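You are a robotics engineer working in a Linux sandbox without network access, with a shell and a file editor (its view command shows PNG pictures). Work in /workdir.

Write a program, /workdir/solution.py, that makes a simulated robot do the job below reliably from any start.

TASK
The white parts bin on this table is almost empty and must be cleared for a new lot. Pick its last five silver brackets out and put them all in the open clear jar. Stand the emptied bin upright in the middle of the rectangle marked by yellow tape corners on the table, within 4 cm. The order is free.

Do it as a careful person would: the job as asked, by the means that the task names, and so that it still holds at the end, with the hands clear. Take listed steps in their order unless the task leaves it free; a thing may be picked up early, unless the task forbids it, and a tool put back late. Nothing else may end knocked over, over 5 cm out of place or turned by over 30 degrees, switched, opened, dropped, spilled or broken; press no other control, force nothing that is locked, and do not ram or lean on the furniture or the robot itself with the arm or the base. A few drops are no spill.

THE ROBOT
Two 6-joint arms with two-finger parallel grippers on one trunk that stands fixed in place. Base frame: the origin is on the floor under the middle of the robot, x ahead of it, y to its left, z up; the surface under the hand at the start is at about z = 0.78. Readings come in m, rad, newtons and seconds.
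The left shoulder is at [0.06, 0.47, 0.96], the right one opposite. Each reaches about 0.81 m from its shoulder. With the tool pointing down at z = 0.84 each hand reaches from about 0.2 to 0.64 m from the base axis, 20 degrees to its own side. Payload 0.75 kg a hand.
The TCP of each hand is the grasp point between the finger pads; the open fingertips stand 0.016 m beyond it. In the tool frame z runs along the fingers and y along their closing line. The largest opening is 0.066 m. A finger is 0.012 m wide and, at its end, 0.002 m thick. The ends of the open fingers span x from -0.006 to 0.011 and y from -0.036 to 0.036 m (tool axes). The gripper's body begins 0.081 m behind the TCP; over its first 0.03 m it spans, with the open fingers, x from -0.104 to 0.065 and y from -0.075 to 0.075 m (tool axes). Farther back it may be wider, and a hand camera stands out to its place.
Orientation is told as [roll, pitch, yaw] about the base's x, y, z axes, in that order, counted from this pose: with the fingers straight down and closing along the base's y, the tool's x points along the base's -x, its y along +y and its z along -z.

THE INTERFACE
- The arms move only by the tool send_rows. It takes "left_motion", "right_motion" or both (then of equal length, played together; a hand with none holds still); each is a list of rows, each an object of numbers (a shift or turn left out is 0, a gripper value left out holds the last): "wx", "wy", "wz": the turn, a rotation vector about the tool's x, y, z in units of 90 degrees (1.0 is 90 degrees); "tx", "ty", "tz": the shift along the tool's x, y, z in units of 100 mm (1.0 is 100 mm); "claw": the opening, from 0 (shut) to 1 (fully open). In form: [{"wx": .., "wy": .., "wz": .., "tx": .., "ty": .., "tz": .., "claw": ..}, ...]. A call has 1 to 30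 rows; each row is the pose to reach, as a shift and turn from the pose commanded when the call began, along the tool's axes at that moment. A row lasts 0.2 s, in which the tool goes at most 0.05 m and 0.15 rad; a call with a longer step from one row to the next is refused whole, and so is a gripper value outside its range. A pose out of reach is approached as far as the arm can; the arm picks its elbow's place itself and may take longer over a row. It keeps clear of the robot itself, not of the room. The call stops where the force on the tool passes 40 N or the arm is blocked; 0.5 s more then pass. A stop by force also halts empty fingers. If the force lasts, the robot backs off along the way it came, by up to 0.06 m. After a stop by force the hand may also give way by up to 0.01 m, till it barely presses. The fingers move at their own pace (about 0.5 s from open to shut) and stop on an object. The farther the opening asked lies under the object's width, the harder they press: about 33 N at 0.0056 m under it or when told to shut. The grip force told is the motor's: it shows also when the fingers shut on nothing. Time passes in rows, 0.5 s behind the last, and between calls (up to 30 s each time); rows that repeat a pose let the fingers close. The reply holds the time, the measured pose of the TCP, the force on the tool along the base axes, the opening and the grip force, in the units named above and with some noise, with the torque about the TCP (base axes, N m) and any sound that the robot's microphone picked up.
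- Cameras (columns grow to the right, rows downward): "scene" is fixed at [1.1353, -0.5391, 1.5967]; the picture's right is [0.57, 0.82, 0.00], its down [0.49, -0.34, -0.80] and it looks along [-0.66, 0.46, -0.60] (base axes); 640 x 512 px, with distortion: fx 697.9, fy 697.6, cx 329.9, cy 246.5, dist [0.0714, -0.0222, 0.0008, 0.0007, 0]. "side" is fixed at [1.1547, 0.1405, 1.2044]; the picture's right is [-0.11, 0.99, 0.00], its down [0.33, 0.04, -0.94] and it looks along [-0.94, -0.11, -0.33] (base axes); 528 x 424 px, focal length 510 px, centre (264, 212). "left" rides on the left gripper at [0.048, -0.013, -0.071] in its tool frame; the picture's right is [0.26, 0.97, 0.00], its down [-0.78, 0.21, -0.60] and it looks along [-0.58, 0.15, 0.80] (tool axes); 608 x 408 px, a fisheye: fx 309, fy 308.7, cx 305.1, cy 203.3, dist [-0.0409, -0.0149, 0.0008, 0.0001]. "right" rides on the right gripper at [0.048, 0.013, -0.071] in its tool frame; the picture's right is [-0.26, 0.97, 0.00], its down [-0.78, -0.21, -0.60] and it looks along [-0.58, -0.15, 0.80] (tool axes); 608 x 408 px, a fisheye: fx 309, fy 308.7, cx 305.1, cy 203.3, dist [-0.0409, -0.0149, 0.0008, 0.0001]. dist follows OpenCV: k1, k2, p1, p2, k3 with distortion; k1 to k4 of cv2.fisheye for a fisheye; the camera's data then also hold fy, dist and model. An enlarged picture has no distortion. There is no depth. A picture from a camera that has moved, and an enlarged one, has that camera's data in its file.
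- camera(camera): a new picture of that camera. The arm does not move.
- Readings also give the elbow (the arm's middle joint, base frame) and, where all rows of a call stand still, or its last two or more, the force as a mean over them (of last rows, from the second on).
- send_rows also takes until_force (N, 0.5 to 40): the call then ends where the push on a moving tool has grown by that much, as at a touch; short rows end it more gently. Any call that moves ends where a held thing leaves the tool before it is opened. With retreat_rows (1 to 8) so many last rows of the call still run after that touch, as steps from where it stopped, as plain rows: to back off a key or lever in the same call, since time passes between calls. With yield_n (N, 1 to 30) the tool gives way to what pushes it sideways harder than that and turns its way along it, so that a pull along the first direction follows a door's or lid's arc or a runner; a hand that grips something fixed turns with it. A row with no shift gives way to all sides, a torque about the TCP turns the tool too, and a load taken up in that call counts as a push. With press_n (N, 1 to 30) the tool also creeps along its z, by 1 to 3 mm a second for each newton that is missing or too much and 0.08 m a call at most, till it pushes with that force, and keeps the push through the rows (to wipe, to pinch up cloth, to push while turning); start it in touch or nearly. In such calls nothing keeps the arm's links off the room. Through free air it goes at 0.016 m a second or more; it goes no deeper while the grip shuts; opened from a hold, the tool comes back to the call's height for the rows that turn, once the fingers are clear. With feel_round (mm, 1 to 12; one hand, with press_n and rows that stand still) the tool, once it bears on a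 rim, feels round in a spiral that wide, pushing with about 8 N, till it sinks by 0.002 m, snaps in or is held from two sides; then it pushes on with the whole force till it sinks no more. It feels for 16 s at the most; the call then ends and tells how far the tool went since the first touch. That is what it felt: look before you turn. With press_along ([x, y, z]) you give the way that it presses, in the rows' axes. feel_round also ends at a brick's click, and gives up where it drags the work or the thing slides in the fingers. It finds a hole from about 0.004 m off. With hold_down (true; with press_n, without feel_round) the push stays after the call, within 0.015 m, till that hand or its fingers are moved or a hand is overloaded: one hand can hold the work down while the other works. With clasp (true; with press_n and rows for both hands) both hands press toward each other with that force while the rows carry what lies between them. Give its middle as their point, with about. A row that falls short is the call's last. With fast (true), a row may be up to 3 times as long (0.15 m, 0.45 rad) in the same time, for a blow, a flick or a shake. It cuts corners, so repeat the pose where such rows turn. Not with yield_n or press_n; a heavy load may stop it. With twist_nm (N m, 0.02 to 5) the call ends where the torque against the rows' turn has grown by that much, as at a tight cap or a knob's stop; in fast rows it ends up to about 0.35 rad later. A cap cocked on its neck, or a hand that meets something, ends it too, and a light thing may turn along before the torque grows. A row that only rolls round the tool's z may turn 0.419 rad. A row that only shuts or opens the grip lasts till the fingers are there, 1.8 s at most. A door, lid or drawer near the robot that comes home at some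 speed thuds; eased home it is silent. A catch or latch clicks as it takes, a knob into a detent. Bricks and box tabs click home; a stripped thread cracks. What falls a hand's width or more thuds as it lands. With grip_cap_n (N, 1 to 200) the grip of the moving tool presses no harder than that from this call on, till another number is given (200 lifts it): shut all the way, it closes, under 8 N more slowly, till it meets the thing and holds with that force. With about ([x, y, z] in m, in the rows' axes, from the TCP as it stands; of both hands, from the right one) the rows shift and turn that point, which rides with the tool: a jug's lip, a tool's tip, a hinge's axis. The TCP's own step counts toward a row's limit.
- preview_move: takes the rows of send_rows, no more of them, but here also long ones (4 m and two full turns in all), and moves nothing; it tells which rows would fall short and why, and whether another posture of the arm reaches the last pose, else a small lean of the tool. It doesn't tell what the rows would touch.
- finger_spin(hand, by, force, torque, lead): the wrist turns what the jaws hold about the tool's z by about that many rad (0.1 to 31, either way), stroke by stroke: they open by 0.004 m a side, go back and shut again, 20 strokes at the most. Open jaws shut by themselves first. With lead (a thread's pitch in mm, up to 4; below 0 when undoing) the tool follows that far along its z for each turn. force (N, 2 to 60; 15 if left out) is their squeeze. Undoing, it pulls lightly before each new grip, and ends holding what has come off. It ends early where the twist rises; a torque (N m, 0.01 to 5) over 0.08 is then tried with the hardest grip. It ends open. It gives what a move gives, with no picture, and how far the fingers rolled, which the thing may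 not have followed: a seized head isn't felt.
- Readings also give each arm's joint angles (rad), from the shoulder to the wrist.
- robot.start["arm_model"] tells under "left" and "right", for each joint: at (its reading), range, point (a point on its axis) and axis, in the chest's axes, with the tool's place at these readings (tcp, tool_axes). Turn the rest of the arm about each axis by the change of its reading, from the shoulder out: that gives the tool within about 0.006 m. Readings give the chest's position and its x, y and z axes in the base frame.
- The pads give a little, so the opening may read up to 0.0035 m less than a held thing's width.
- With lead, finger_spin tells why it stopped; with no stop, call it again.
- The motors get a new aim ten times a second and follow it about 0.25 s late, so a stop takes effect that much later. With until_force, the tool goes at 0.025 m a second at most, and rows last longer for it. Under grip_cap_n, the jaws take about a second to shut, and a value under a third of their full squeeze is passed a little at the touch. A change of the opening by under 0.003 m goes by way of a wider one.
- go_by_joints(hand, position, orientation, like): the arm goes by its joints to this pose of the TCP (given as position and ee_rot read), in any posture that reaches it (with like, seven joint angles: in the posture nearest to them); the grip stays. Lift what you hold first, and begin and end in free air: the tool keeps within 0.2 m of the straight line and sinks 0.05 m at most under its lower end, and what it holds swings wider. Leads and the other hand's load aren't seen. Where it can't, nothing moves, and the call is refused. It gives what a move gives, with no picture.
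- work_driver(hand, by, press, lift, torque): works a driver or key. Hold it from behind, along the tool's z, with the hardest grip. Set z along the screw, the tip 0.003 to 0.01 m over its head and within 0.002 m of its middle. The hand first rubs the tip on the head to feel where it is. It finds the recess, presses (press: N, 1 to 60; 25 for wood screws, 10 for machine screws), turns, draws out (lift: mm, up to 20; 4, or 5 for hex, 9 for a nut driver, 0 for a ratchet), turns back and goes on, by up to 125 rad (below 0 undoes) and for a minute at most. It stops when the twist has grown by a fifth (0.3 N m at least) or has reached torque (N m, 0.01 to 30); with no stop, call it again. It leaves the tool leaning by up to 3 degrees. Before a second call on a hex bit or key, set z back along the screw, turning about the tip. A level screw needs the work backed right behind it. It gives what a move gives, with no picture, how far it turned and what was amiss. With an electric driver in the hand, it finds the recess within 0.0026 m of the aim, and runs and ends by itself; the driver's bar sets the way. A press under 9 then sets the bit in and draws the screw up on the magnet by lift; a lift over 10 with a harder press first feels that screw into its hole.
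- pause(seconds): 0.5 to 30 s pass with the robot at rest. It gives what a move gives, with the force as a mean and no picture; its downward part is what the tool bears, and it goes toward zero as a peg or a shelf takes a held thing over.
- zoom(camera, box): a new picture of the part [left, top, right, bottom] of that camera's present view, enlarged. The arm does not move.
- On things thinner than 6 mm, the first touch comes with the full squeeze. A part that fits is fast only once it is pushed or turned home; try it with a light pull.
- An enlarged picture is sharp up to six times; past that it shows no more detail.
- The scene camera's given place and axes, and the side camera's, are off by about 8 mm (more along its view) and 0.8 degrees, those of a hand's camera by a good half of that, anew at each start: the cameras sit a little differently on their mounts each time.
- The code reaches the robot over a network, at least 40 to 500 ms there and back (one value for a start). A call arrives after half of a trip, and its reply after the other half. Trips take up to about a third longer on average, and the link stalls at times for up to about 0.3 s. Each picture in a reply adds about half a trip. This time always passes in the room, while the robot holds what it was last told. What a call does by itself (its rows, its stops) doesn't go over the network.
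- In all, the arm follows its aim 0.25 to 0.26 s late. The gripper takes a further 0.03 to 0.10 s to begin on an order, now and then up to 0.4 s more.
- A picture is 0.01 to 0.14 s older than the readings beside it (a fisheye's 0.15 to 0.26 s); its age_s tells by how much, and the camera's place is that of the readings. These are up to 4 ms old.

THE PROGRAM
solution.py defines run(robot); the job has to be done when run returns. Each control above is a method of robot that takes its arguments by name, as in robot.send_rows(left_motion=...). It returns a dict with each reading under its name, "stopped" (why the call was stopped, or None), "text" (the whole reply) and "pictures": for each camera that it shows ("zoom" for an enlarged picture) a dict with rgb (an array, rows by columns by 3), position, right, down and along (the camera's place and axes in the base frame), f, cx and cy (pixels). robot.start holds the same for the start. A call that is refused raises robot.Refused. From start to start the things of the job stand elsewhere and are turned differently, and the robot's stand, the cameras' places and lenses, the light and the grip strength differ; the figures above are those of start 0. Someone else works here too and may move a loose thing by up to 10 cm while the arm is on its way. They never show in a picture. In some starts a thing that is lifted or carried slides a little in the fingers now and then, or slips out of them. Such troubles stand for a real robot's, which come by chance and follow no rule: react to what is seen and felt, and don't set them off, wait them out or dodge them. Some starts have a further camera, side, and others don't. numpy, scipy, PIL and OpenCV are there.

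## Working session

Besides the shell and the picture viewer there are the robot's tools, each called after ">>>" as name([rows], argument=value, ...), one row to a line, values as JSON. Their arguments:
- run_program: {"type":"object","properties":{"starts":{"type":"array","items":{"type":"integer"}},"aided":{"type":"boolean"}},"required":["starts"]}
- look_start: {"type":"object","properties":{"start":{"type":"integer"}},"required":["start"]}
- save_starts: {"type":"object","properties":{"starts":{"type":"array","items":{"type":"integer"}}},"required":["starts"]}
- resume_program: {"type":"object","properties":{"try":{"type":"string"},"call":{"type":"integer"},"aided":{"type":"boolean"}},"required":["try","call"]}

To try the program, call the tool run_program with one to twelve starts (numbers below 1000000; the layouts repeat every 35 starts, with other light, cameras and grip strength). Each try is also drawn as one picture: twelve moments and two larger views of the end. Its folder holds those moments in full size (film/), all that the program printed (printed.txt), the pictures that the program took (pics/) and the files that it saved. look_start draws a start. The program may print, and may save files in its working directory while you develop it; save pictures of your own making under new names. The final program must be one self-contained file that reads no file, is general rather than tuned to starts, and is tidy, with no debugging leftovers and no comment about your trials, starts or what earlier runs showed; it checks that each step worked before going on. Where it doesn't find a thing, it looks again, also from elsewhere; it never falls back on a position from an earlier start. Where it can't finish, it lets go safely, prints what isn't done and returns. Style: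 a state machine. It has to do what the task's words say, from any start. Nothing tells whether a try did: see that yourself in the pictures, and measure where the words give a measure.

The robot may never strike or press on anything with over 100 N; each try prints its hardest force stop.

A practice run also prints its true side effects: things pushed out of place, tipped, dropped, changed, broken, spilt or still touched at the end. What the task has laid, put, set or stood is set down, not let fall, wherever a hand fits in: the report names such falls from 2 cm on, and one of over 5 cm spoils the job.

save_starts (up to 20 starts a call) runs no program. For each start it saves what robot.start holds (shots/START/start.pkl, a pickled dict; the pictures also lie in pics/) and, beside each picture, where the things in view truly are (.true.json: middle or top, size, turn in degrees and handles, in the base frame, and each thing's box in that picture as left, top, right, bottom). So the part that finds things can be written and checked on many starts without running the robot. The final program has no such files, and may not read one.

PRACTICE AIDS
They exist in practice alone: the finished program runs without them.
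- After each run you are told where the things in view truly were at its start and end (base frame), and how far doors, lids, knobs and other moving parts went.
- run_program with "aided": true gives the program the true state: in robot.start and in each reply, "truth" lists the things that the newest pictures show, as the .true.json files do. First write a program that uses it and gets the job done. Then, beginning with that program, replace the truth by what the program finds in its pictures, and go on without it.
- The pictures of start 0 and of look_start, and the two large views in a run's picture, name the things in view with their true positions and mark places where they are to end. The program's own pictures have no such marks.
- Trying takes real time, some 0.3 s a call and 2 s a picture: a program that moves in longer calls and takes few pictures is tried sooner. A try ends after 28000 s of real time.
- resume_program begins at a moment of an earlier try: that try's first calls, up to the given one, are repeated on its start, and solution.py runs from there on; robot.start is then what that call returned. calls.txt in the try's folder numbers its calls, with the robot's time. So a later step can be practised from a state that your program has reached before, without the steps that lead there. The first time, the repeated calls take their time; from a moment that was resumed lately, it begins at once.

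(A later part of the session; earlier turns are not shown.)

>>> run_program(starts=[10,11,12,13,14,15,16,17], aided=true)

```text
start 10: the program ran to its end; ended at 309 s after 243 calls; force stops 0; side effects: none; picture: runs/015_start10/film.png
truly, at the start (base frame, m): steel bracket middle [0.398, 0.1, 0.824], turned 0.0 degrees; sample jar middle [0.407, -0.032, 0.821], turned 103.0 degrees; steel bracket middle [0.398, 0.127, 0.824], turned 0.0 degrees; steel bracket middle [0.398, 0.073, 0.824], turned 0.0 degrees; steel bracket middle [0.442, 0.118, 0.824], turned 0.0 degrees; steel bracket middle [0.442, 0.082, 0.824], turned 0.0 degrees; white parts bin middle [0.42, 0.1, 0.813], turned -90.0 degrees; yellow tape marks top [0.578, 0.02, 0.78], turned -90.0 degrees; jar lid middle [0.4, -0.15, 0.787], turned -90.0 degrees
truly, at the end (base frame, m): steel bracket middle [0.421, -0.04, 0.791], turned -79.0 degrees; sample jar middle [0.407, -0.032, 0.821], turned 103.0 degrees; steel bracket middle [0.399, -0.035, 0.795], turned -60.0 degrees; steel bracket middle [0.385, -0.037, 0.789], turned -79.0 degrees; steel bracket middle [0.407, -0.053, 0.789], turned -2.0 degrees; steel bracket middle [0.407, -0.029, 0.789], turned 131.0 degrees; white parts bin middle [0.574, 0.019, 0.813], turned -91.0 degrees; yellow tape marks top [0.578, 0.02, 0.78], turned -90.0 degrees; jar lid middle [0.4, -0.15, 0.787], turned -90.0 degrees; cable tie middle [0.687, -0.128, 0.782], turned 140.0 degrees; rusty bracket middle [0.65, 0.315, 0.784], turned -127.0 degrees; lamp head middle [0.665, -0.383, 1.235], turned to 45.0 degrees (shut -30.0, open 45.0); task lamp middle [0.646, -0.438, 0.982], turned -90.0 degrees; black bracket middle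 [0.705, 0.365, 0.784], turned -65.0 degrees
truly, parts that move: lamp head turns from -30 (shut) to 45 (open) degrees: 45 at the start, 45 to 45 on the way, 45 at the end; left cupboard right door turns from 0 (shut) to 100 (open) degrees: 0 at the start, 0 to 0 on the way, 0 at the end; lamp button slides from 0 (shut) to 2 (open) mm: -0 at the start, -0 to -0 on the way, -0 at the end
  MOVED 115 pick tcp [0.416 0.135 0.836] bin [0.42, 0.1, 0.813] -91/0 d3
  MOVED 118 choose_bracket tcp [0.412 0.144 0.928] bin [0.418, 0.108, 0.813] -90/0 d6
  MOVED 130 choose_bracket tcp [0.409 0.158 0.927] bin [0.416, 0.122, 0.813] -90/0 d9
  MOVED 138 pick tcp [0.41  0.162 0.838] bin [0.416, 0.127, 0.813] -90/0 d4
  MOVED 142 choose_bracket tcp [0.408 0.171 0.929] bin [0.414, 0.136, 0.813] -90/0 d8
  MOVED 154 choose_bracket tcp [0.396 0.186 0.93 ] bin [0.411, 0.152, 0.813] -90/0 d10
  MOVED 161 pick tcp [0.402 0.111 0.839] bin [0.41, 0.148, 0.813] -89/0 d4
  MOVED 164 pick tcp [0.4   0.11  0.836] bin [0.41, 0.143, 0.813] -89/0 d3
  MOVED 176 pick tcp [0.406 0.182 0.836] bin [0.41, 0.15, 0.813] -90/0 d3
  MOVED 177 choose_bracket tcp [0.402 0.19  0.932] bin [0.407, 0.155, 0.813] -89/0 d6
  MOVED 184 pick tcp [0.388 0.113 0.842] bin [0.407, 0.152, 0.813] -89/0 d3
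  MOVED 188 pick tcp [0.386 0.113 0.838] bin [0.408, 0.148, 0.813] -89/0 d3
  MOVED 205 pick tcp [0.396 0.107 0.837] bin [0.407, 0.141, 0.813] -88/0 d4
visits {'prepare': 1, 'survey': 1, 'choose_bracket': 15, 'approach': 14, 'pick': 13, 'carry': 5, 'release': 5, 'search_table': 1, 'plan_push': 4, 'push': 3, 'finish': 1}

start 11: the program ran to its end; ended at 175 s after 131 calls; force stops 0; side effects: none; picture: runs/015_start11/film.png
truly, at the start (base frame, m): steel bracket middle [0.398, 0.05, 0.824], turned 0.0 degrees; sample jar middle [0.404, -0.067, 0.821], turned -177.0 degrees; steel bracket middle [0.398, 0.077, 0.824], turned 0.0 degrees; steel bracket middle [0.398, 0.023, 0.824], turned 0.0 degrees; steel bracket middle [0.442, 0.068, 0.824], turned 0.0 degrees; steel bracket middle [0.442, 0.032, 0.824], turned 0.0 degrees; white parts bin middle [0.42, 0.05, 0.813], turned -90.0 degrees; yellow tape marks top [0.578, -0.03, 0.78], turned -90.0 degrees; jar lid middle [0.4, -0.2, 0.787], turned -90.0 degrees
truly, at the end (base frame, m): steel bracket middle [0.4, -0.065, 0.79], turned -59.0 degrees; sample jar middle [0.402, -0.067, 0.821], turned -178.0 degrees; steel bracket middle [0.406, -0.079, 0.788], turned -67.0 degrees; steel bracket middle [0.398, -0.053, 0.792], turned -66.0 degrees; steel bracket middle [0.409, -0.076, 0.799], turned -66.0 degrees; steel bracket middle [0.384, -0.07, 0.788], turned -85.0 degrees; white parts bin middle [0.556, -0.036, 0.813], turned -92.0 degrees; yellow tape marks top [0.578, -0.03, 0.78], turned -90.0 degrees; rusty bracket middle [0.65, 0.265, 0.784], turned -127.0 degrees; jar lid middle [0.4, -0.2, 0.787], turned -90.0 degrees; black bracket middle [0.705, 0.315, 0.784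], turned -65.0 degrees; cable tie middle [0.687, -0.178, 0.782], turned 140.0 degrees; yellow zinc bracket middle [0.785, 0.32, 0.784], turned -20.0 degrees; pocket tray middle [0.582, 0.43, 0.784], turned -90.0 degrees; lamp head middle [0.665, -0.433, 1.235], turned to 45.0 degrees (shut -30.0, open 45.0); pass tray middle [0.7, 0.465, 0.794], turned -87.0 degrees
truly, parts that move: lamp head turns from -30 (shut) to 45 (open) degrees: 45 at the start, 45 to 45 on the way, 45 at the end; lamp button slides from 0 (shut) to 2 (open) mm: -0 at the start, -0 to -0 on the way, -0 at the end; left cupboard right door turns from 0 (shut) to 100 (open) degrees: 0 at the start, 0 to 0 on the way, 0 at the end
visits {'prepare': 1, 'survey': 1, 'choose_bracket': 6, 'approach': 5, 'pick': 5, 'carry': 5, 'release': 5, 'search_table': 1, 'plan_push': 3, 'push': 2, 'finish': 1}

start 12: the program ran to its end; ended at 255 s after 154 calls; force stops 0; side effects: none; picture: runs/015_start12/film.png
truly, at the start (base frame, m): steel bracket middle [0.398, 0.05, 0.824], turned 0.0 degrees; sample jar middle [0.404, -0.086, 0.821], turned -104.0 degrees; steel bracket middle [0.398, 0.077, 0.824], turned 0.0 degrees; steel bracket middle [0.398, 0.023, 0.824], turned 0.0 degrees; steel bracket middle [0.442, 0.068, 0.824], turned 0.0 degrees; steel bracket middle [0.442, 0.032, 0.824], turned 0.0 degrees; white parts bin middle [0.42, 0.05, 0.813], turned -90.0 degrees; yellow tape marks top [0.578, -0.03, 0.78], turned -90.0 degrees; jar lid middle [0.4, -0.2, 0.787], turned -90.0 degrees
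truly, at the end (base frame, m): steel bracket middle [0.407, -0.101, 0.789], turned -51.0 degrees; sample jar middle [0.404, -0.086, 0.821], turned -105.0 degrees; steel bracket middle [0.398, -0.072, 0.789], turned 128.0 degrees; steel bracket middle [0.417, -0.093, 0.79], turned -67.0 degrees; steel bracket middle [0.413, -0.091, 0.795], turned -63.0 degrees; steel bracket middle [0.41, -0.094, 0.794], turned -62.0 degrees; white parts bin middle [0.566, -0.023, 0.813], turned -88.0 degrees; yellow tape marks top [0.578, -0.03, 0.78], turned -90.0 degrees; rusty bracket middle [0.65, 0.265, 0.784], turned -127.0 degrees; black bracket middle [0.705, 0.315, 0.784], turned -65.0 degrees; jar lid middle [0.4, -0.2, 0.787], turned -90.0 degrees; cable tie middle [0.687, -0.178, 0.782], turned 140.0 degrees; yellow zinc bracket middle [0.785, 0.32, 0.784], turned -20.0 degrees; pocket tray middle [0.582, 0.43, 0.784], turned -90.0 degrees; pass tray middle [0.7, 0.465, 0.794], turned -87.0 degrees; task lamp middle [0.646, -0.488, 0.982], turned -90.0 degrees
truly, parts that move: lamp head turns from -30 (shut) to 45 (open) degrees: 45 at the start, 45 to 45 on the way, 45 at the end; left cupboard right door turns from 0 (shut) to 100 (open) degrees: 0 at the start, 0 to 0 on the way, 0 at the end
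visits {'prepare': 1, 'survey': 2, 'choose_bracket': 8, 'approach': 6, 'pick': 5, 'carry': 5, 'release': 5, 'search_table': 1, 'plan_push': 3, 'push': 2, 'finish': 1}

start 13: the program ran to its end; ended at 180 s after 132 calls; force stops 0; side effects: none; picture: runs/015_start13/film.png
truly, at the start (base frame, m): steel bracket middle [0.398, 0.05, 0.824], turned 0.0 degrees; sample jar middle [0.402, -0.083, 0.821], turned 4.0 degrees; steel bracket middle [0.398, 0.077, 0.824], turned 0.0 degrees; steel bracket middle [0.398, 0.023, 0.824], turned 0.0 degrees; steel bracket middle [0.442, 0.068, 0.824], turned 0.0 degrees; steel bracket middle [0.442, 0.032, 0.824], turned 0.0 degrees; white parts bin middle [0.42, 0.05, 0.813], turned -90.0 degrees; yellow tape marks top [0.578, -0.03, 0.78], turned -90.0 degrees; jar lid middle [0.4, -0.2, 0.787], turned -90.0 degrees; rusty bracket middle [0.65, 0.265, 0.784], turned -127.0 degrees
truly, at the end (base frame, m): steel bracket middle [0.394, -0.096, 0.788], turned 89.0 degrees; sample jar middle [0.402, -0.083, 0.821], turned 4.0 degrees; steel bracket middle [0.399, -0.066, 0.789], turned 165.0 degrees; steel bracket middle [0.412, -0.094, 0.789], turned -61.0 degrees; steel bracket middle [0.406, -0.089, 0.794], turned -56.0 degrees; white parts bin middle [0.56, -0.029, 0.813], turned -89.0 degrees; yellow tape marks top [0.578, -0.03, 0.78], turned -90.0 degrees; rusty bracket middle [0.65, 0.265, 0.784], turned -127.0 degrees; jar lid middle [0.4, -0.2, 0.787], turned -90.0 degrees; black bracket middle [0.705, 0.315, 0.784], turned -65.0 degrees; cable tie middle [0.687, -0.178, 0.782], turned 140.0 degrees; yellow zinc bracket middle [0.785, 0.32, 0.784], turned -20.0 degrees;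 pocket tray middle [0.582, 0.43, 0.784], turned -90.0 degrees; lamp head middle [0.665, -0.433, 1.235], turned to 45.0 degrees (shut -30.0, open 45.0); task lamp middle [0.646, -0.488, 0.982], turned -90.0 degrees; pass tray middle [0.7, 0.465, 0.794], turned -87.0 degrees
truly, parts that move: lamp head turns from -30 (shut) to 45 (open) degrees: 45 at the start, 45 to 45 on the way, 45 at the end; lamp button slides from 0 (shut) to 2 (open) mm: -0 at the start, -0 to -0 on the way, -0 at the end; left cupboard right door turns from 0 (shut) to 100 (open) degrees: 0 at the start, 0 to 0 on the way, 0 at the end
  MOVED 20 pick tcp [0.405 0.076 0.836] bracket [0.399, 0.046, 0.824] 0/0 d4; bracket [0.399, 0.019, 0.824] 0/0 d4; bracket [0.443, 0.064, 0.824] 1/0 d4; bracket [0.443, 0.029, 0.824] 0/0 d3; bin [0.421, 0.046, 0.813] -90/0 d4
visits {'prepare': 1, 'survey': 1, 'choose_bracket': 6, 'approach': 5, 'pick': 5, 'carry': 5, 'release': 5, 'search_table': 1, 'plan_push': 3, 'push': 2, 'finish': 1}

start 14: the program ran to its end; ended at 175 s after 139 calls; force stops 0; side effects: none; picture: runs/015_start14/film.png
truly, at the start (base frame, m): steel bracket middle [0.398, 0.05, 0.824], turned 0.0 degrees; sample jar middle [0.395, -0.1, 0.821], turned -3.0 degrees; steel bracket middle [0.398, 0.077, 0.824], turned 0.0 degrees; steel bracket middle [0.398, 0.023, 0.824], turned 0.0 degrees; steel bracket middle [0.442, 0.068, 0.824], turned 0.0 degrees; steel bracket middle [0.442, 0.032, 0.824], turned 0.0 degrees; white parts bin middle [0.42, 0.05, 0.813], turned -90.0 degrees; yellow tape marks top [0.578, -0.03, 0.78], turned -90.0 degrees; jar lid middle [0.4, -0.2, 0.787], turned -90.0 degrees; rusty bracket middle [0.65, 0.265, 0.784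], turned -127.0 degrees; pocket tray middle [0.582, 0.43, 0.784], turned -90.0 degrees; black bracket middle [0.705, 0.315, 0.784], turned -65.0 degrees
truly, at the end (base frame, m): steel bracket middle [0.4, -0.112, 0.788], turned -56.0 degrees; sample jar middle [0.393, -0.1, 0.821], turned -3.0 degrees; steel bracket middle [0.396, -0.104, 0.79], turned -57.0 degrees; steel bracket middle [0.39, -0.095, 0.792], turned -56.0 degrees; steel bracket middle [0.393, -0.107, 0.801], turned -76.0 degrees; steel bracket middle [0.394, -0.098, 0.803], turned -97.0 degrees; white parts bin middle [0.565, -0.035, 0.813], turned -91.0 degrees; yellow tape marks top [0.578, -0.03, 0.78], turned -90.0 degrees; jar lid middle [0.4, -0.2, 0.787], turned -90.0 degrees; cable tie middle [0.687, -0.178, 0.782], turned 140.0 degrees; rusty bracket middle [0.65, 0.265, 0.784], turned -127.0 degrees; lamp head middle [0.665, -0.433, 1.235], turned to 45.0 degrees (shut -30.0, open 45.0); black bracket middle [0.705, 0.315, 0.784], turned -65.0 degrees; task lamp middle [0.646, -0.488, 0.982], turned -90.0 degrees
truly, parts that move: lamp head turns from -30 (shut) to 45 (open) degrees: 45 at the start, 45 to 45 on the way, 45 at the end; lamp button slides from 0 (shut) to 2 (open) mm: -0 at the start, -0 to -0 on the way, -0 at the end; left cupboard right door turns from 0 (shut) to 100 (open) degrees: 0 at the start, 0 to 0 on the way, 0 at the end
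visits {'prepare': 1, 'survey': 1, 'choose_bracket': 6, 'approach': 5, 'pick': 5, 'carry': 5, 'release': 5, 'search_table': 1, 'plan_push': 4, 'push': 3, 'finish': 1}

start 15: the program ran to its end; ended at 185 s after 139 calls; force stops 0; side effects: none; picture: runs/015_start15/film.png
truly, at the start (base frame, m): steel bracket middle [0.398, 0.05, 0.824], turned 0.0 degrees; sample jar middle [0.396, -0.093, 0.821], turned 38.0 degrees; steel bracket middle [0.398, 0.077, 0.824], turned 0.0 degrees; steel bracket middle [0.398, 0.023, 0.824], turned 0.0 degrees; steel bracket middle [0.442, 0.068, 0.824], turned 0.0 degrees; steel bracket middle [0.442, 0.032, 0.824], turned 0.0 degrees; white parts bin middle [0.42, 0.05, 0.813], turned -90.0 degrees; yellow tape marks top [0.578, -0.03, 0.78], turned -90.0 degrees; jar lid middle [0.4, -0.2, 0.787], turned -90.0 degrees; rusty bracket middle [0.65, 0.265, 0.784], turned -127.0 degrees; pocket tray middle [0.582, 0.43, 0.784], turned -90.0 degrees; black bracket middle [0.705, 0.315, 0.784], turned -65.0 degrees
truly, at the end (base frame, m): steel bracket middle [0.378, -0.1, 0.788], turned -61.0 degrees; sample jar middle [0.396, -0.093, 0.821], turned 38.0 degrees; steel bracket middle [0.397, -0.098, 0.788], turned -53.0 degrees; steel bracket middle [0.407, -0.082, 0.789], turned -53.0 degrees; steel bracket middle [0.397, -0.095, 0.79], turned -50.0 degrees; steel bracket middle [0.388, -0.093, 0.795], turned -67.0 degrees; white parts bin middle [0.565, -0.032, 0.813], turned -89.0 degrees; yellow tape marks top [0.578, -0.03, 0.78], turned -90.0 degrees; jar lid middle [0.4, -0.2, 0.787], turned -90.0 degrees; cable tie middle [0.687, -0.178, 0.782], turned 140.0 degrees; rusty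 bracket middle [0.65, 0.265, 0.784], turned -127.0 degrees; lamp button middle [0.596, -0.476, 0.802], slid to -0.0 (shut 0.0, open 0.002); lamp head middle [0.665, -0.433, 1.235], turned to 45.0 degrees (shut -30.0, open 45.0); black bracket middle [0.705, 0.315, 0.784], turned -65.0 degrees; task lamp middle [0.646, -0.488, 0.982], turned -90.0 degrees
truly, parts that move: lamp button slides from 0 (shut) to 2 (open) mm: -0 at the start, -0 to -0 on the way, -0 at the end; lamp head turns from -30 (shut) to 45 (open) degrees: 45 at the start, 45 to 45 on the way, 45 at the end; left cupboard right door turns from 0 (shut) to 100 (open) degrees: 0 at the start, 0 to 0 on the way, 0 at the end
visits {'prepare': 1, 'survey': 1, 'choose_bracket': 6, 'approach': 5, 'pick': 5, 'carry': 5, 'release': 5, 'search_table': 1, 'plan_push': 4, 'push': 3, 'finish': 1}

start 16: the program ran to its end; ended at 196 s after 132 calls; force stops 0; side effects: none; picture: runs/015_start16/film.png
truly, at the start (base frame, m): steel bracket middle [0.408, 0.067, 0.824], turned -2.0 degrees; sample jar middle [0.406, -0.08, 0.821], turned 109.0 degrees; steel bracket middle [0.409, 0.094, 0.824], turned -2.0 degrees; steel bracket middle [0.407, 0.04, 0.824], turned -2.0 degrees; steel bracket middle [0.453, 0.083, 0.824], turned -2.0 degrees; steel bracket middle [0.451, 0.047, 0.824], turned -2.0 degrees; white parts bin middle [0.43, 0.066, 0.813], turned -92.0 degrees; yellow tape marks top [0.578, -0.03, 0.78], turned -90.0 degrees; jar lid middle [0.4, -0.2, 0.787], turned -90.0 degrees; rusty bracket middle [0.65, 0.265, 0.784], turned -127.0 degrees
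truly, at the end (base frame, m): steel bracket middle [0.395, -0.087, 0.79], turned -100.0 degrees; sample jar middle [0.39, -0.084, 0.821], turned 115.0 degrees; steel bracket middle [0.407, -0.095, 0.789], turned 49.0 degrees; steel bracket middle [0.386, -0.093, 0.788], turned -104.0 degrees; steel bracket middle [0.395, -0.078, 0.793], turned -68.0 degrees; steel bracket middle [0.408, -0.087, 0.792], turned -105.0 degrees; white parts bin middle [0.556, -0.039, 0.813], turned -91.0 degrees; yellow tape marks top [0.578, -0.03, 0.78], turned -90.0 degrees; rusty bracket middle [0.65, 0.265, 0.784], turned -127.0 degrees; jar lid middle [0.4, -0.2, 0.787], turned -90.0 degrees; black bracket middle [0.705, 0.315, 0.784], turned -65.0 degrees; cable tie middle [0.687, -0.178, 0.782], turned 140.0 degrees; yellow zinc bracket middle [0.785, 0.32, 0.784], turned -20.0 degrees; pocket tray middle [0.582, 0.43, 0.784], turned -90.0 degrees; lamp head middle [0.665, -0.433, 1.235], turned to 45.0 degrees (shut -30.0, open 45.0); task lamp middle [0.646, -0.488, 0.982], turned -90.0 degrees
truly, parts that move: lamp button slides from 0 (shut) to 2 (open) mm: -0 at the start, -0 to -0 on the way, -0 at the end; lamp head turns from -30 (shut) to 45 (open) degrees: 45 at the start, 45 to 45 on the way, 45 at the end; left cupboard right door turns from 0 (shut) to 100 (open) degrees: 0 at the start, 0 to 0 on the way, 0 at the end
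  MOVED 65 release tcp [ 0.397 -0.082  0.875] jar [0.399, -0.082, 0.821] 111/0 d5
  MOVED 85 release tcp [ 0.392 -0.085  0.874] jar [0.395, -0.083, 0.821] 113/0 d4
  MOVED 104 release tcp [ 0.387 -0.086  0.874] jar [0.391, -0.084, 0.821] 115/0 d4
visits {'prepare': 1, 'survey': 1, 'choose_bracket': 6, 'approach': 5, 'pick': 5, 'carry': 5, 'release': 5, 'search_table': 1, 'plan_push': 3, 'push': 2, 'finish': 1}

start 17: the program ran to its end; ended at 210 s after 145 calls; force stops 0; side effects: none; picture: runs/015_start17/film.png
truly, at the start (base frame, m): steel bracket middle [0.398, 0.05, 0.824], turned 0.0 degrees; sample jar middle [0.404, -0.099, 0.821], turned -122.0 degrees; steel bracket middle [0.398, 0.077, 0.824], turned 0.0 degrees; steel bracket middle [0.398, 0.023, 0.824], turned 0.0 degrees; steel bracket middle [0.442, 0.068, 0.824], turned 0.0 degrees; steel bracket middle [0.442, 0.032, 0.824], turned 0.0 degrees; white parts bin middle [0.42, 0.05, 0.813], turned -90.0 degrees; yellow tape marks top [0.578, -0.03, 0.78], turned -90.0 degrees; jar lid middle [0.4, -0.2, 0.787], turned -90.0 degrees
truly, at the end (base frame, m): steel bracket middle [0.407, -0.1, 0.791], turned -57.0 degrees; sample jar middle [0.404, -0.097, 0.821], turned -119.0 degrees; steel bracket middle [0.411, -0.107, 0.788], turned -25.0 degrees; steel bracket middle [0.404, -0.09, 0.792], turned -61.0 degrees; steel bracket middle [0.393, -0.116, 0.791], turned -34.0 degrees; steel bracket middle [0.406, -0.08, 0.792], turned -43.0 degrees; white parts bin middle [0.571, -0.031, 0.813], turned -90.0 degrees; yellow tape marks top [0.578, -0.03, 0.78], turned -90.0 degrees; jar lid middle [0.4, -0.2, 0.787], turned -90.0 degrees; cable tie middle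 [0.687, -0.178, 0.782], turned 140.0 degrees; rusty bracket middle [0.65, 0.265, 0.784], turned -127.0 degrees; black bracket middle [0.705, 0.315, 0.784], turned -65.0 degrees; task lamp middle [0.646, -0.488, 0.982], turned -90.0 degrees
truly, parts that move: lamp button slides from 0 (shut) to 2 (open) mm: -0 at the start, -0 to -0 on the way, -0 at the end; lamp head turns from -30 (shut) to 45 (open) degrees: 45 at the start, 45 to 45 on the way, 45 at the end; left cupboard right door turns from 0 (shut) to 100 (open) degrees: 0 at the start, 0 to 0 on the way, 0 at the end
visits {'prepare': 1, 'survey': 1, 'choose_bracket': 6, 'approach': 5, 'pick': 5, 'carry': 5, 'release': 5, 'search_table': 1, 'plan_push': 4, 'push': 3, 'finish': 1}
```

```bash
cd /workdir; cut -c1-230 runs/015_start10/trace.txt | grep -v "^[0-9]* \(carry\|release\)" | head -90
```

```text
0 prepare t 0.0 left hand [0.2839 0.209  1.1297] w 0.0662 F 0
3 survey t 5.3 left hand [0.3287 0.219  0.9512] w 0.0662 F 14
10 choose_bracket t 8.4 left hand [0.3953 0.103  0.9438] w 0.0662 F 26
   skew [-0.   0.3  3.1] table 0.7776 bin [0.4211 0.1006 0.7776] jar [ 0.41   -0.0322  0.7772] tape [0.58   0.024  0.7776] fixed {'scene': array([0.0062, 0.0106, 0.0049]), 'side': array([ 0.0065, -0.0075,  0.0037])} calib True [0.
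   brackets [(0.79, [0.4425, 0.0827], 0, 1.0), (0.79, [0.4418, 0.1184], 0, 1.0), (0.78, [0.3984, 0.1002], 0, 1.0), (0.77, [0.3984, 0.1268], 0, 1.0), (0.77, [0.3991, 0.0729], 0, 1.0)] [127, 156]
12 approach t 11.8 left hand [0.4019 0.109  0.944 ] w 0.0662 F 11
   hover [(0.76, [0.4425, 0.082], 0, 1.0)] 
14 pick t 16.1 left hand [0.4433 0.0814 0.8668] w 0.0229 F 9
   down miss [-0.7, 0.8, 0.5] lead [-1.0, 0.2, -7.6] axes [ 0.1  0.  -1. ]
   jar [-4.0, 0.4, 0.2] [68, 72]
   mouth miss [1.6, -3.1, 4.8] pitch 0.34 true held-jar [[1.0, -4.0, 1.0]]
30 choose_bracket t 34.9 left hand [ 0.4092 -0.0385  0.9134] w 0.0208 F 28
   brackets [(0.79, [0.3994, 0.0722], 0, 1.0), (0.79, [0.3987, 0.0988], 0, 1.0), (0.78, [0.4421, 0.1177], 0, 1.0), (0.76, [0.3987, 0.1261], 0, 1.0), (0.57, [0.4085, 0.1394], 0, 0.0)] [129, 153]
32 approach t 37.3 left hand [0.4036 0.1091 0.9317] w 0.0657 F 26
   hover [(0.72, [0.3987, 0.0722], 0, 1.0)] 
34 pick t 41.3 left hand [0.4027 0.0703 0.8652] w 0.0228 F 8
   down miss [0.5, -1.2, -0.1] lead [-3.0, 3.7, -5.3] axes [ 0.  0. -1.]
   jar [-0.1, -0.2, -0.2] [66, 72]
   mouth miss [-0.3, -0.0, 2.8] pitch 0.34 true held-jar [[-1.0, 0.0, -2.0]]
50 choose_bracket t 59.9 left hand [ 0.4071 -0.0361  0.9139] w 0.0207 F 22
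   brackets [(0.79, [0.442, 0.1174], 0, 1.0), (0.78, [0.3979, 0.0992], 0, 1.0), (0.77, [0.3979, 0.1258], 0, 1.0), (0.56, [0.4007, 0.1391], 0, 0.0), (0.46, [0.4, 0.0565], -15, 0.0)] [129, 153]
52 approach t 62.4 left hand [0.4059 0.109  0.9305] w 0.066 F 26
   hover [(0.74, [0.442, 0.1167], 0, 1.0)] 
54 pick t 67.0 left hand [0.4438 0.1147 0.865 ] w 0.0232 F 9
   down miss [-0.0, 0.2, 0.1] lead [-3.0, 3.1, -6.4] axes [ 0.  0. -1.]
   jar [0.1, 0.1, -0.3] [68, 72]
   mouth miss [-0.7, -0.1, 0.1] pitch 0.34 true held-jar [[-1.0, 0.0, -4.0]]
69 choose_bracket t 84.8 left hand [ 0.4057 -0.0358  0.9085] w 0.0207 F 20
   brackets [(0.8, [0.3989, 0.0964], 0, 1.0), (0.78, [0.3989, 0.123], 0, 1.0), (0.56, [0.4087, 0.1363], 0, 0.0), (0.46, [0.4038, 0.053], -7, 0.0), (0.4, [0.4388, 0.1356], -180, 0.0)] [133, 152]
71 approach t 87.2 left hand [0.4032 0.1071 0.9326] w 0.0658 F 24
   hover [(0.66, [0.3989, 0.0964], 0, 1.0)] 
73 pick t 91.3 left hand [0.4017 0.0955 0.8657] w 0.0234 F 8
   down miss [-0.9, 0.5, -1.0] lead [-1.6, -0.1, -4.3] axes [ 0.  0. -1.]
   jar [0.1, 0.3, -0.7] [64, 72]
   mouth miss [-0.1, -0.7, 0.8] pitch 0.34 true held-jar [[0.0, -1.0, -4.0]]
88 choose_bracket t 108.7 left hand [ 0.4071 -0.0357  0.9104] w 0.021 F 23
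   brackets [(0.76, [0.3987, 0.1234], 0, 1.0), (0.51, [0.4092, 0.1367], -180, 0.0), (0.44, [0.4036, 0.0534], -7, 0.0), (0.42, [0.4589, 0.1031], 90, 0.0)] [132, 153]
90 approach t 111.1 left hand [0.4039 0.1044 0.9316] w 0.0659 F 23
   hover [(0.71, [0.3994, 0.1234], 0, 1.0)] 
92 pick t 115.3 left hand [0.4019 0.1227 0.8663] w 0.0234 F 8
   down miss [-0.4, -0.2, 0.6] lead [-0.6, 4.7, -7.1] axes [ 0.1  0.  -1. ]
   jar [-0.3, 0.1, 0.3] [67, 72]
   mouth miss [-0.8, 0.3, -0.1] pitch 0.34 true held-jar [[-1.0, 0.0, -6.0]]
106 choose_bracket t 132.4 left hand [ 0.4062 -0.0359  0.9077] w 0.0208 F 12
   brackets [(0.52, [0.4096, 0.1349], 0, 0.0), (0.44, [0.4033, 0.053], 172, 0.0), (0.4, [0.439, 0.1356], 0, 0.0)] [131, 153]
108 approach t 134.9 left hand [0.404  0.1047 0.932 ] w 0.0659 F 27
   hover [(0.47, [0.4145, 0.1384], 7, 0.0)] 
110 pick t 139.0 left hand [0.4105 0.1296 0.8682] w 0.0153 F 9
   down miss [-1.3, -0.3, -1.0] lead [-1.3, 8.1, -8.6] axes [ 0.    0.12 -0.99]
117 choose_bracket t 147.3 left hand [0.4133 0.1367 0.82  ] w 0.0194 F 17
   brackets [(0.47, [0.4133, 0.1496], -172, 0.0), (0.46, [0.4042, 0.0663], 0, 0.0), (0.37, [0.4385, 0.1475], 7, 0.0)] [135, 155]
120 approach t 150.3 left hand [0.403  0.1102 0.9366] w 0.0657 F 12
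   hover [(0.45, [0.4119, 0.1517], -172, 0.0)] 
122 pick t 154.3 left hand [0.4144 0.1467 0.8673] w 0.015 F 8
   down miss [-0.8, -1.8, 0.2] lead [-1.4, 10.9, -10.6] axes [ 0.18  0.14 -0.97]
129 choose_bracket t 162.5 left hand [0.4122 0.1477 0.8216] w 0.0193 F 20
   brackets [(0.47, [0.4114, 0.1642], 7, 0.0), (0.46, [0.4044, 0.0809], 0, 0.0), (0.36, [0.4548, 0.139], -90, 0.0)] [138, 160]
132 approach t 165.8 left hand [0.4006 0.1201 0.9468] w 0.0658 F 23
   hover [(0.46, [0.4114, 0.1663], -172, 0.0)] 
134 pick t 169.9 left hand [0.4142 0.1605 0.8677] w 0.0147 F 9
   down miss [-0.4, -1.4, 0.4] lead [-1.4, 8.7, -9.7] axes [ 0.18  0.14 -0.97]
141 choose_bracket t 177.2 left hand [0.4125 0.1641 0.8217] w 0.0183 F 16
   brackets [(0.47, [0.4014, 0.1755], 7, 0.0), (0.46, [0.4049, 0.0957], -180, 0.0), (0.4, [0.4287, 0.1755], -165, 0.0)] [137, 160]
144 approach t 180.5 left hand [0.3977 0.1337 0.9481] w 0.0658 F 23
   hover [(0.43, [0.4021, 0.1797], 7, 0.0)] 
146 pick t 184.8 left hand [0.4034 0.1737 0.8677] w 0.0151 F 8
   down miss [0.4, -1.5, 0.3] lead [-3.2, 10.8, -10.6] axes [ 0.18  0.14 -0.97]
153 choose_bracket t 192.0 left hand [0.403  0.1787 0.8217] w 0.0183 F 21
   brackets [(0.47, [0.4041, 0.1125], -180, 0.0), (0.4, [0.4118, 0.1916], 15, 0.0)] [137, 160]
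156 approach t 195.2 left hand [0.3954 0.1478 0.9478] w 0.0659 F 22
   hover [(0.54, [0.3978, 0.1076], -180, 0.0)] 
158 pick t 198.4 left hand [0.4072 0.1117 0.8671] w 0.0153 F 8
   down miss [0.4, 0.3, -0.1] lead [-5.6, 0.7, -7.2] axes [ 0.   -0.12 -0.99]
164 choose_bracket t 204.9 left hand [0.3973 0.1076 0.8199] w 0.0184 F 15
   brackets [(0.56, [0.41, 0.184], -180, 0.0), (0.47, [0.4156, 0.1014], 172, 0.0), (0.46, [0.3876, 0.1833], -180, 0.0), (0.38, [0.3694, 0.1511], -105, 0.0)] [134, 152]
167 approach t 207.9 left hand [0.3954 0.1599 0.9357] w 0.066 F 21
   hover [(0.45, [0.4037, 0.1875], 7, 0.0)] 
169 pick t 211.8 left hand [0.4116 0.1796 0.8673] w 0.015 F 8
   down miss [-1.6, -2.2, -0.6] lead [-1.2, 8.8, -8.4] axes [ 0.    0.12 -0.99]
176 choose_bracket t 219.4 left hand [0.4033 0.1842 0.8203] w 0.0192 F 12
   brackets [(0.49, [0.3893, 0.113], -7, 0.0), (0.46, [0.3991, 0.197], 7, 0.0), (0.43, [0.4208, 0.1158], -7, 0.0), (0.42, [0.425, 0.1942], 15, 0.0)] [134, 155]
179 approach t 222.2 left hand [0.3923 0.1579 0.9337] w 0.0655 F 10
   hover [(0.52, [0.3865, 0.1102], -180, 0.0)] 
181 pick t 226.2 left hand [0.3928 0.1115 0.8688] w 0.0149 F 8
   down miss [0.3, 0.8, -0.1] lead [-5.2, 1.1, -8.4] axes [ 0.18 -0.14 -0.97]
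188 choose_bracket t 233.6 left hand [0.3864 0.1112 0.8217] w 0.0184 F 13
   brackets [(0.55, [0.4049, 0.1896], -180, 0.0), (0.44, [0.3839, 0.1889], -180, 0.0), (0.43, [0.3888, 0.107], 0, 0.0), (0.39, [0.4266, 0.107], 7, 0.0)] [132, 153]
191 approach t 236.4 left hand [0.3899 0.1655 0.9477] w 0.0661 F 21
   hover [(0.45, [0.4028, 0.1966], -158, 0.0)] 
193 choose_bracket t 240.1 left hand [0.4084 0.1868 0.8674] w 0.0153 F 8
```

```bash
cd /workdir && grep -h "skew\|mouth\|   jar" runs/015_start16/trace.txt | cut -c1-260; echo; head -20 runs/015_start12/trace.txt | cut -c1-260; grep -h skew runs/01[1-5]_*/trace.txt | sed 's/bin.*calib//' 
```

```text
   skew [ 3.7 -0.3 -6.6] table 0.7808 bin [0.4276 0.0586 0.7808] jar [ 0.4048 -0.0903  0.7819] tape [ 0.576  -0.038   0.7808] fixed {'scene': array([ 0.0032, -0.0032, -0.0021]), 'side': array([-0.0028,  0.0073,  0.0049])} calib True [6.3, -0.6, -8.0]
   jar [-3.0, 5.4, 3.1] [72, 72]
   mouth miss [2.3, -4.5, 8.0] pitch 0.54 true held-jar [[0.0, -7.0, 2.0]]
   jar [-0.4, 0.0, 0.1] [72, 72]
   mouth miss [-0.3, 0.4, 2.8] pitch 0.54 true held-jar [[-2.0, -3.0, -6.0]]
   jar [-2.2, 0.5, 0.1] [72, 72]
   mouth miss [-0.8, 0.1, 0.1] pitch 0.54 true held-jar [[-4.0, -1.0, -7.0]]
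   jar [-5.1, -2.0, 0.0] [72, 72]
   mouth miss [-1.1, -1.4, 0.3] pitch 0.5 true held-jar [[-2.0, -5.0, -8.0]]
   jar [-3.6, -1.9, -0.2] [72, 72]
   mouth miss [-0.5, 0.1, 0.2] pitch 0.5 true held-jar [[-2.0, -3.0, -6.0]]

0 prepare t 0.0 left hand [0.2641 0.1145 1.0696] w 0.0659 F 0
3 survey t 5.2 left hand [0.3284 0.2186 0.939 ] w 0.0659 F 15
12 choose_bracket t 10.5 left hand [0.5316 0.1331 0.9427] w 0.0659 F 19
   skew [ 0.9 -1.3  0. ] table 0.7741 bin [0.6296 0.0495 0.7741] jar [ 0.3932 -0.0962  0.7746] tape [ 0.568  -0.04    0.7741] fixed {'scene': array([0., 0., 0.]), 'side': array([0., 0., 0.])} calib True [-9.6, -0.3, 16.2]
   brackets [(0.6, [0.7616, -0.0054], 0, 0.9), (0.59, [0.6937, 0.0233], 82, 0.0), (0.58, [0.7588, 0.0443], -30, 0.0), (0.57, [0.6979, -0.0194], 0, 0.9), (0.47, [0.7273, 0.0429], 165, 1.0)] [71, 110]
14 approach t 19.0 left hand [0.5532 0.1119 0.9281] w 0.0659 F 11
14 choose_bracket t 19.0 left hand [0.5532 0.1119 0.9281] w 0.0659 F 0
21 survey t 29.6 left hand [0.6025 0.1286 0.9442] w 0.0659 F 33
29 choose_bracket t 36.1 left hand [0.4017 0.0946 0.9613] w 0.0659 F 14
   brackets [(0.8, [0.4006, 0.0694], 0, 1.0), (0.77, [0.4447, 0.0603], 0, 1.0), (0.76, [0.4006, 0.0421], 0, 1.0), (0.76, [0.4006, 0.0155], 0, 1.0), (0.73, [0.4447, 0.0239], 0, 1.0)] [144, 151]
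31 approach t 43.5 left hand [0.4017 0.0835 0.9432] w 0.0659 F 24
   hover [(0.7, [0.3992, 0.0687], 0, 1.0)] 
33 pick t 49.8 left hand [0.4021 0.0682 0.8658] w 0.0227 F 7
   down miss [-0.5, -1.2, 1.3] lead [1.3, 6.1, -9.1] axes [ 0.1  0.  -1. ]
40 carry t 60.7 left hand [0.3963 0.0752 0.9104] w 0.0138 F 18
   jar [-10.2, -4.9, 4.8] [48, 48]
42 release t 64.3 left hand [ 0.4123 -0.0976  0.8896] w 0.0138 F 6
   mouth miss [-0.8, -0.1, 0.2] pitch 0.58 true held-jar [[2.0, -2.0, -5.0]]
48 choose_bracket t 73.5 left hand [ 0.3985 -0.1029  0.9023] w 0.0207 F 12
   brackets [(0.78, [0.4006, 0.0422], 0, 1.0), (0.76, [0.4006, 0.0149], 0, 1.0), (0.73, [0.4447, 0.024], 0, 1.0), (0.71, [0.4447, 0.0604], 0, 1.0), (0.34, [0.4272, 0.0002], 0, 0.0)] [144, 153]
   skew [ 1.2 -3.9 -3. ] table 0.7805  True [-1.7, -1.8, 0.9]
   skew [1.  2.5 0.5] table 0.7791  True [-0.6, 0.2, -1.4]
   skew [-3.1  0.6  3.6] table 0.7806  True [1.6, -3.2, -0.8]
   skew [ 1.2 -0.2 -3.4] table 0.7802  True [-3.2, -1.6, -3.4]
   skew [-0.4  0.4  4. ] table 0.7773  True [-6.0, 1.4, -2.8]
   skew [-2.2  1.2  2.7] table 0.7773  True [-6.1, -1.0, 7.3]
   skew [-2.5  1.9  0.6] table 0.7778  True [5.0, 1.3, -10.8]
   skew [-2.4  1.9  0.5] table 0.7776  True [6.3, 1.0, -10.7]
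   skew [-0.   0.3  3.1] table 0.7776  True [0.7, -0.7, 0.6]
   skew [0.9 1.8 0.7] table 0.7781  True [-4.0, 0.2, 2.0]
   skew [ 0.9 -1.3  0. ] table 0.7741  True [-9.6, -0.3, 16.2]
   skew [-2.9  1.3  2. ] table 0.7776  True [-2.9, -2.7, -6.0]
   skew [ 2.  -2.5 -1.1] table 0.7801  True [-2.0, 2.6, -3.9]
   skew [ 1.7 -1.9  1.1] table 0.7816  True [1.4, -0.7, -0.1]
   skew [ 3.7 -0.3 -6.6] table 0.7808  True [6.3, -0.6, -8.0]
   skew [-1.7  0.2  3.6] table 0.7787  True [1.7, 0.2, -10.4]
```

```bash
cd /workdir && ls runs/015_start12/pics | head -20; cat geo.py | head -30; cat mont.py; python3 mont.py v/m.png 3 600 $(ls runs/015_start12/pics/*.png | head -12 | tail -8 | head -3) $(ls runs/015_start10/pics/*left.png | sed -n '19,21p')
```

```text
000_left.json
000_left.png
000_right.json
000_right.png
000_scene.json
000_scene.png
000_side.json
000_side.png
004_left.json
004_left.png
005_scene.json
005_scene.png
007_left.json
007_left.png
008_scene.json
008_scene.png
009_side.json
009_side.png
010_scene.json
010_scene.png
import numpy as np, cv2, json
from scipy.spatial.transform import Rotation as Rot
def load(f):
    d=json.load(open(f.replace('.png','.json')))
    for k in('position','right','down','along'): d[k]=np.array(d[k])
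    d['rgb']=cv2.imread(f)[:,:,::-1].copy()
    return d
def camR(p):
    R=np.array([p['right'],p['down'],p['along']]).T
    u,_,v=np.linalg.svd(R); return u@v
def projc(p,X):
    x,y,z=X[...,0],X[...,1],X[...,2]
    m=p.get('model')
    if m=='fisheye':
        r=np.hypot(x,y)+1e-12; t=np.arctan2(r,z); k=p['dist']; t2=t*t
        s=t*(1+t2*(k[0]+t2*(k[1]+t2*(k[2]+t2*k[3]))))/r; a,b=x*s,y*s
    else:
        a,b=x/z,y/z
        if m=='radial':
            k1,k2,p1,p2,k3=p['dist']; r2=a*a+b*b; s=1+r2*(k1+r2*(k2+r2*k3))
            a,b=a*s+2*p1*a*b+p2*(r2+2*a*a), b*s+p1*(r2+2*b*b)+2*p2*a*b
    return np.stack([p['cx']+p['f']*a,p['cy']+p.get('fy',p['f'])*b],-1)
def proj(p,P): return projc(p,(np.array(P,float)-p['position'])@camR(p))
import sys,cv2,numpy as np
def mont(ims,cols,labels=None,size=None):
    if size is None: size=(ims[0].shape[1],ims[0].shape[0])
    ims=[cv2.resize(i,size,interpolation=cv2.INTER_AREA if i.shape[1]>size[0] else cv2.INTER_CUBIC) for i in ims]
    if labels:
        for i,l in zip(ims,labels): cv2.putText(i,str(l),(4,16),0,0.55,(0,0,255),2)
    while len(ims)%cols: ims.append(np.zeros_like(ims[0]))
    return np.vstack([np.hstack(ims[i:i+cols]) for i in range(0,len(ims),cols)])
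if __name__=='__main__':
    out=sys.argv[1]; cols=int(sys.argv[2]); w=int(sys.argv[3]); fs=sys.argv[4:]
    ims=[cv2.imread(f) for f in fs]
    h=int(ims[0].shape[0]*w/ims[0].shape[1])
    cv2.imwrite(out,mont(ims,cols,[f.replace('/pics','').replace('.png','')[-24:] for f in fs],(w,h)))
```

View /workdir/v/m.png

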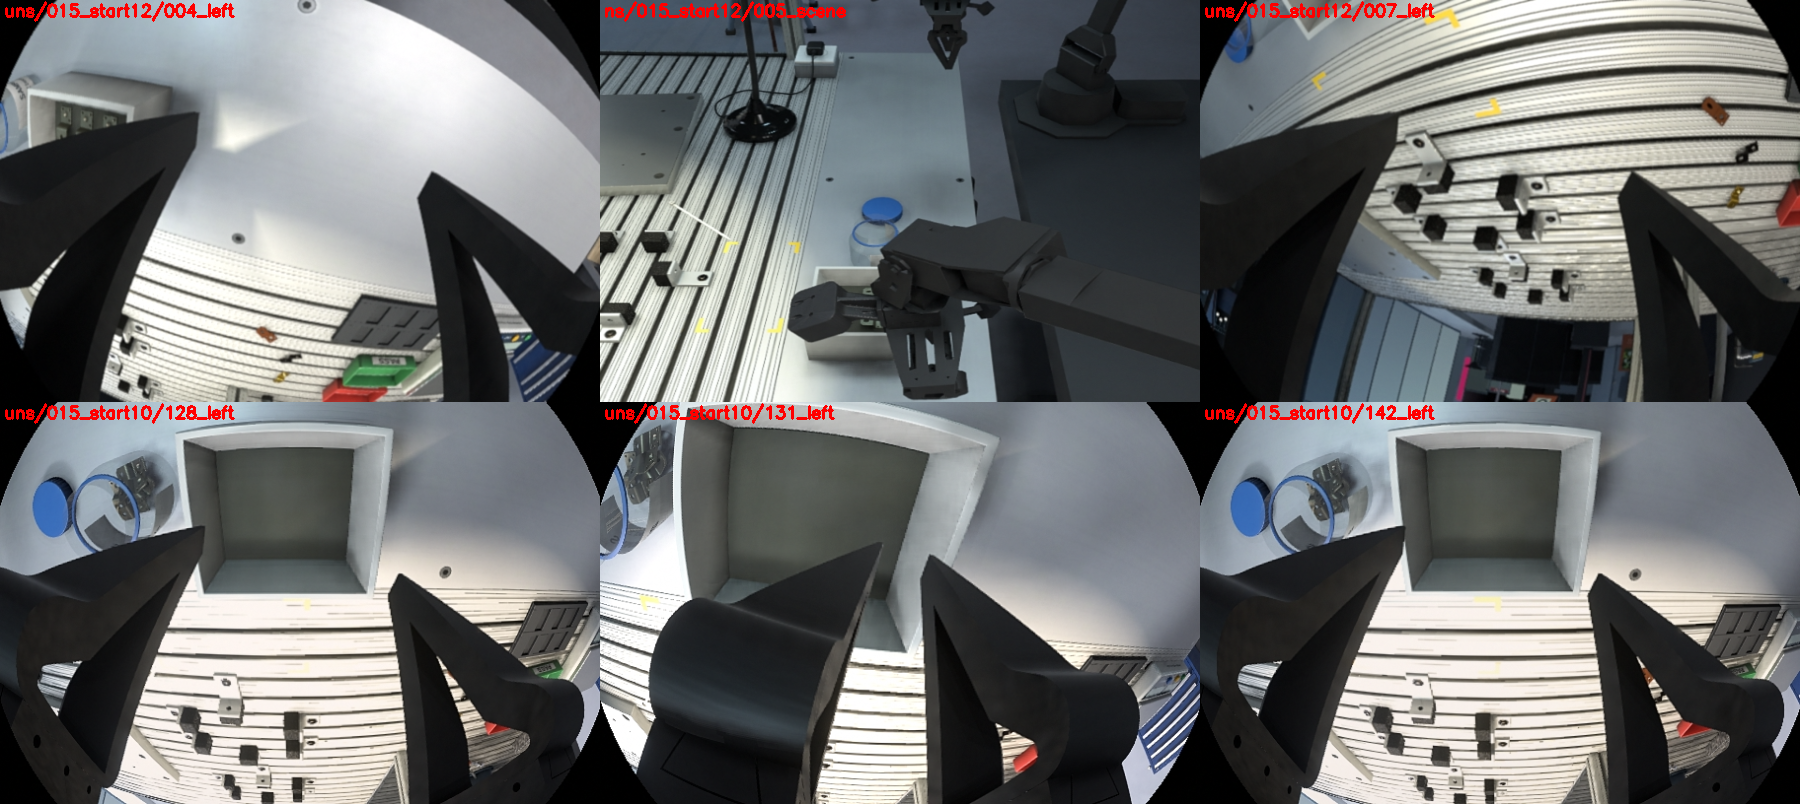

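```bash
cd /workdir && grep -n "release\|choose" runs/015_start16/trace.txt | cut -c1-120; sed -n 58,68p runs/015_start16/calls.txt; python3 mont.py v/m.png 3 600 $(ls runs/015_start16/pics/*left.png | sed -n '10,12p') runs/015_start16/film/0[3-5]*.png
```

```text
3:10 choose_bracket t 9.0 left hand [0.4101 0.0921 0.9443] w 0.0659 F 24
12:22 release t 31.6 left hand [ 0.408  -0.0935  0.8963] w 0.0138 F 10
14:29 choose_bracket t 40.4 left hand [ 0.4066 -0.0938  0.9096] w 0.0207 F 25
22:41 release t 60.6 left hand [ 0.4055 -0.0888  0.8989] w 0.0137 F 7
24:48 choose_bracket t 69.5 left hand [ 0.4034 -0.0893  0.9143] w 0.0206 F 15
32:60 release t 88.9 left hand [ 0.4066 -0.0872  0.8982] w 0.0138 F 8
34:68 choose_bracket t 98.6 left hand [ 0.4016 -0.0883  0.9143] w 0.0206 F 15
42:81 release t 118.5 left hand [ 0.4032 -0.0882  0.9002] w 0.0134 F 8
44:87 choose_bracket t 126.5 left hand [ 0.3951 -0.0901  0.9027] w 0.0205 F 19
52:99 release t 145.3 left hand [ 0.3974 -0.0905  0.8998] w 0.0138 F 9
54:106 choose_bracket t 154.2 left hand [ 0.3916 -0.0921  0.9045] w 0.0211 F 20
58 85.5 s send_rows
59 88.9 s send_rows
60 89.1 s camera
61 90.6 s send_rows
62 91.6 s send_rows
63 92.8 s send_rows
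64 93.8 s send_rows
65 95.0 s send_rows
66 96.4 s send_rows
67 97.6 s send_rows
68 98.6 s send_rows
```

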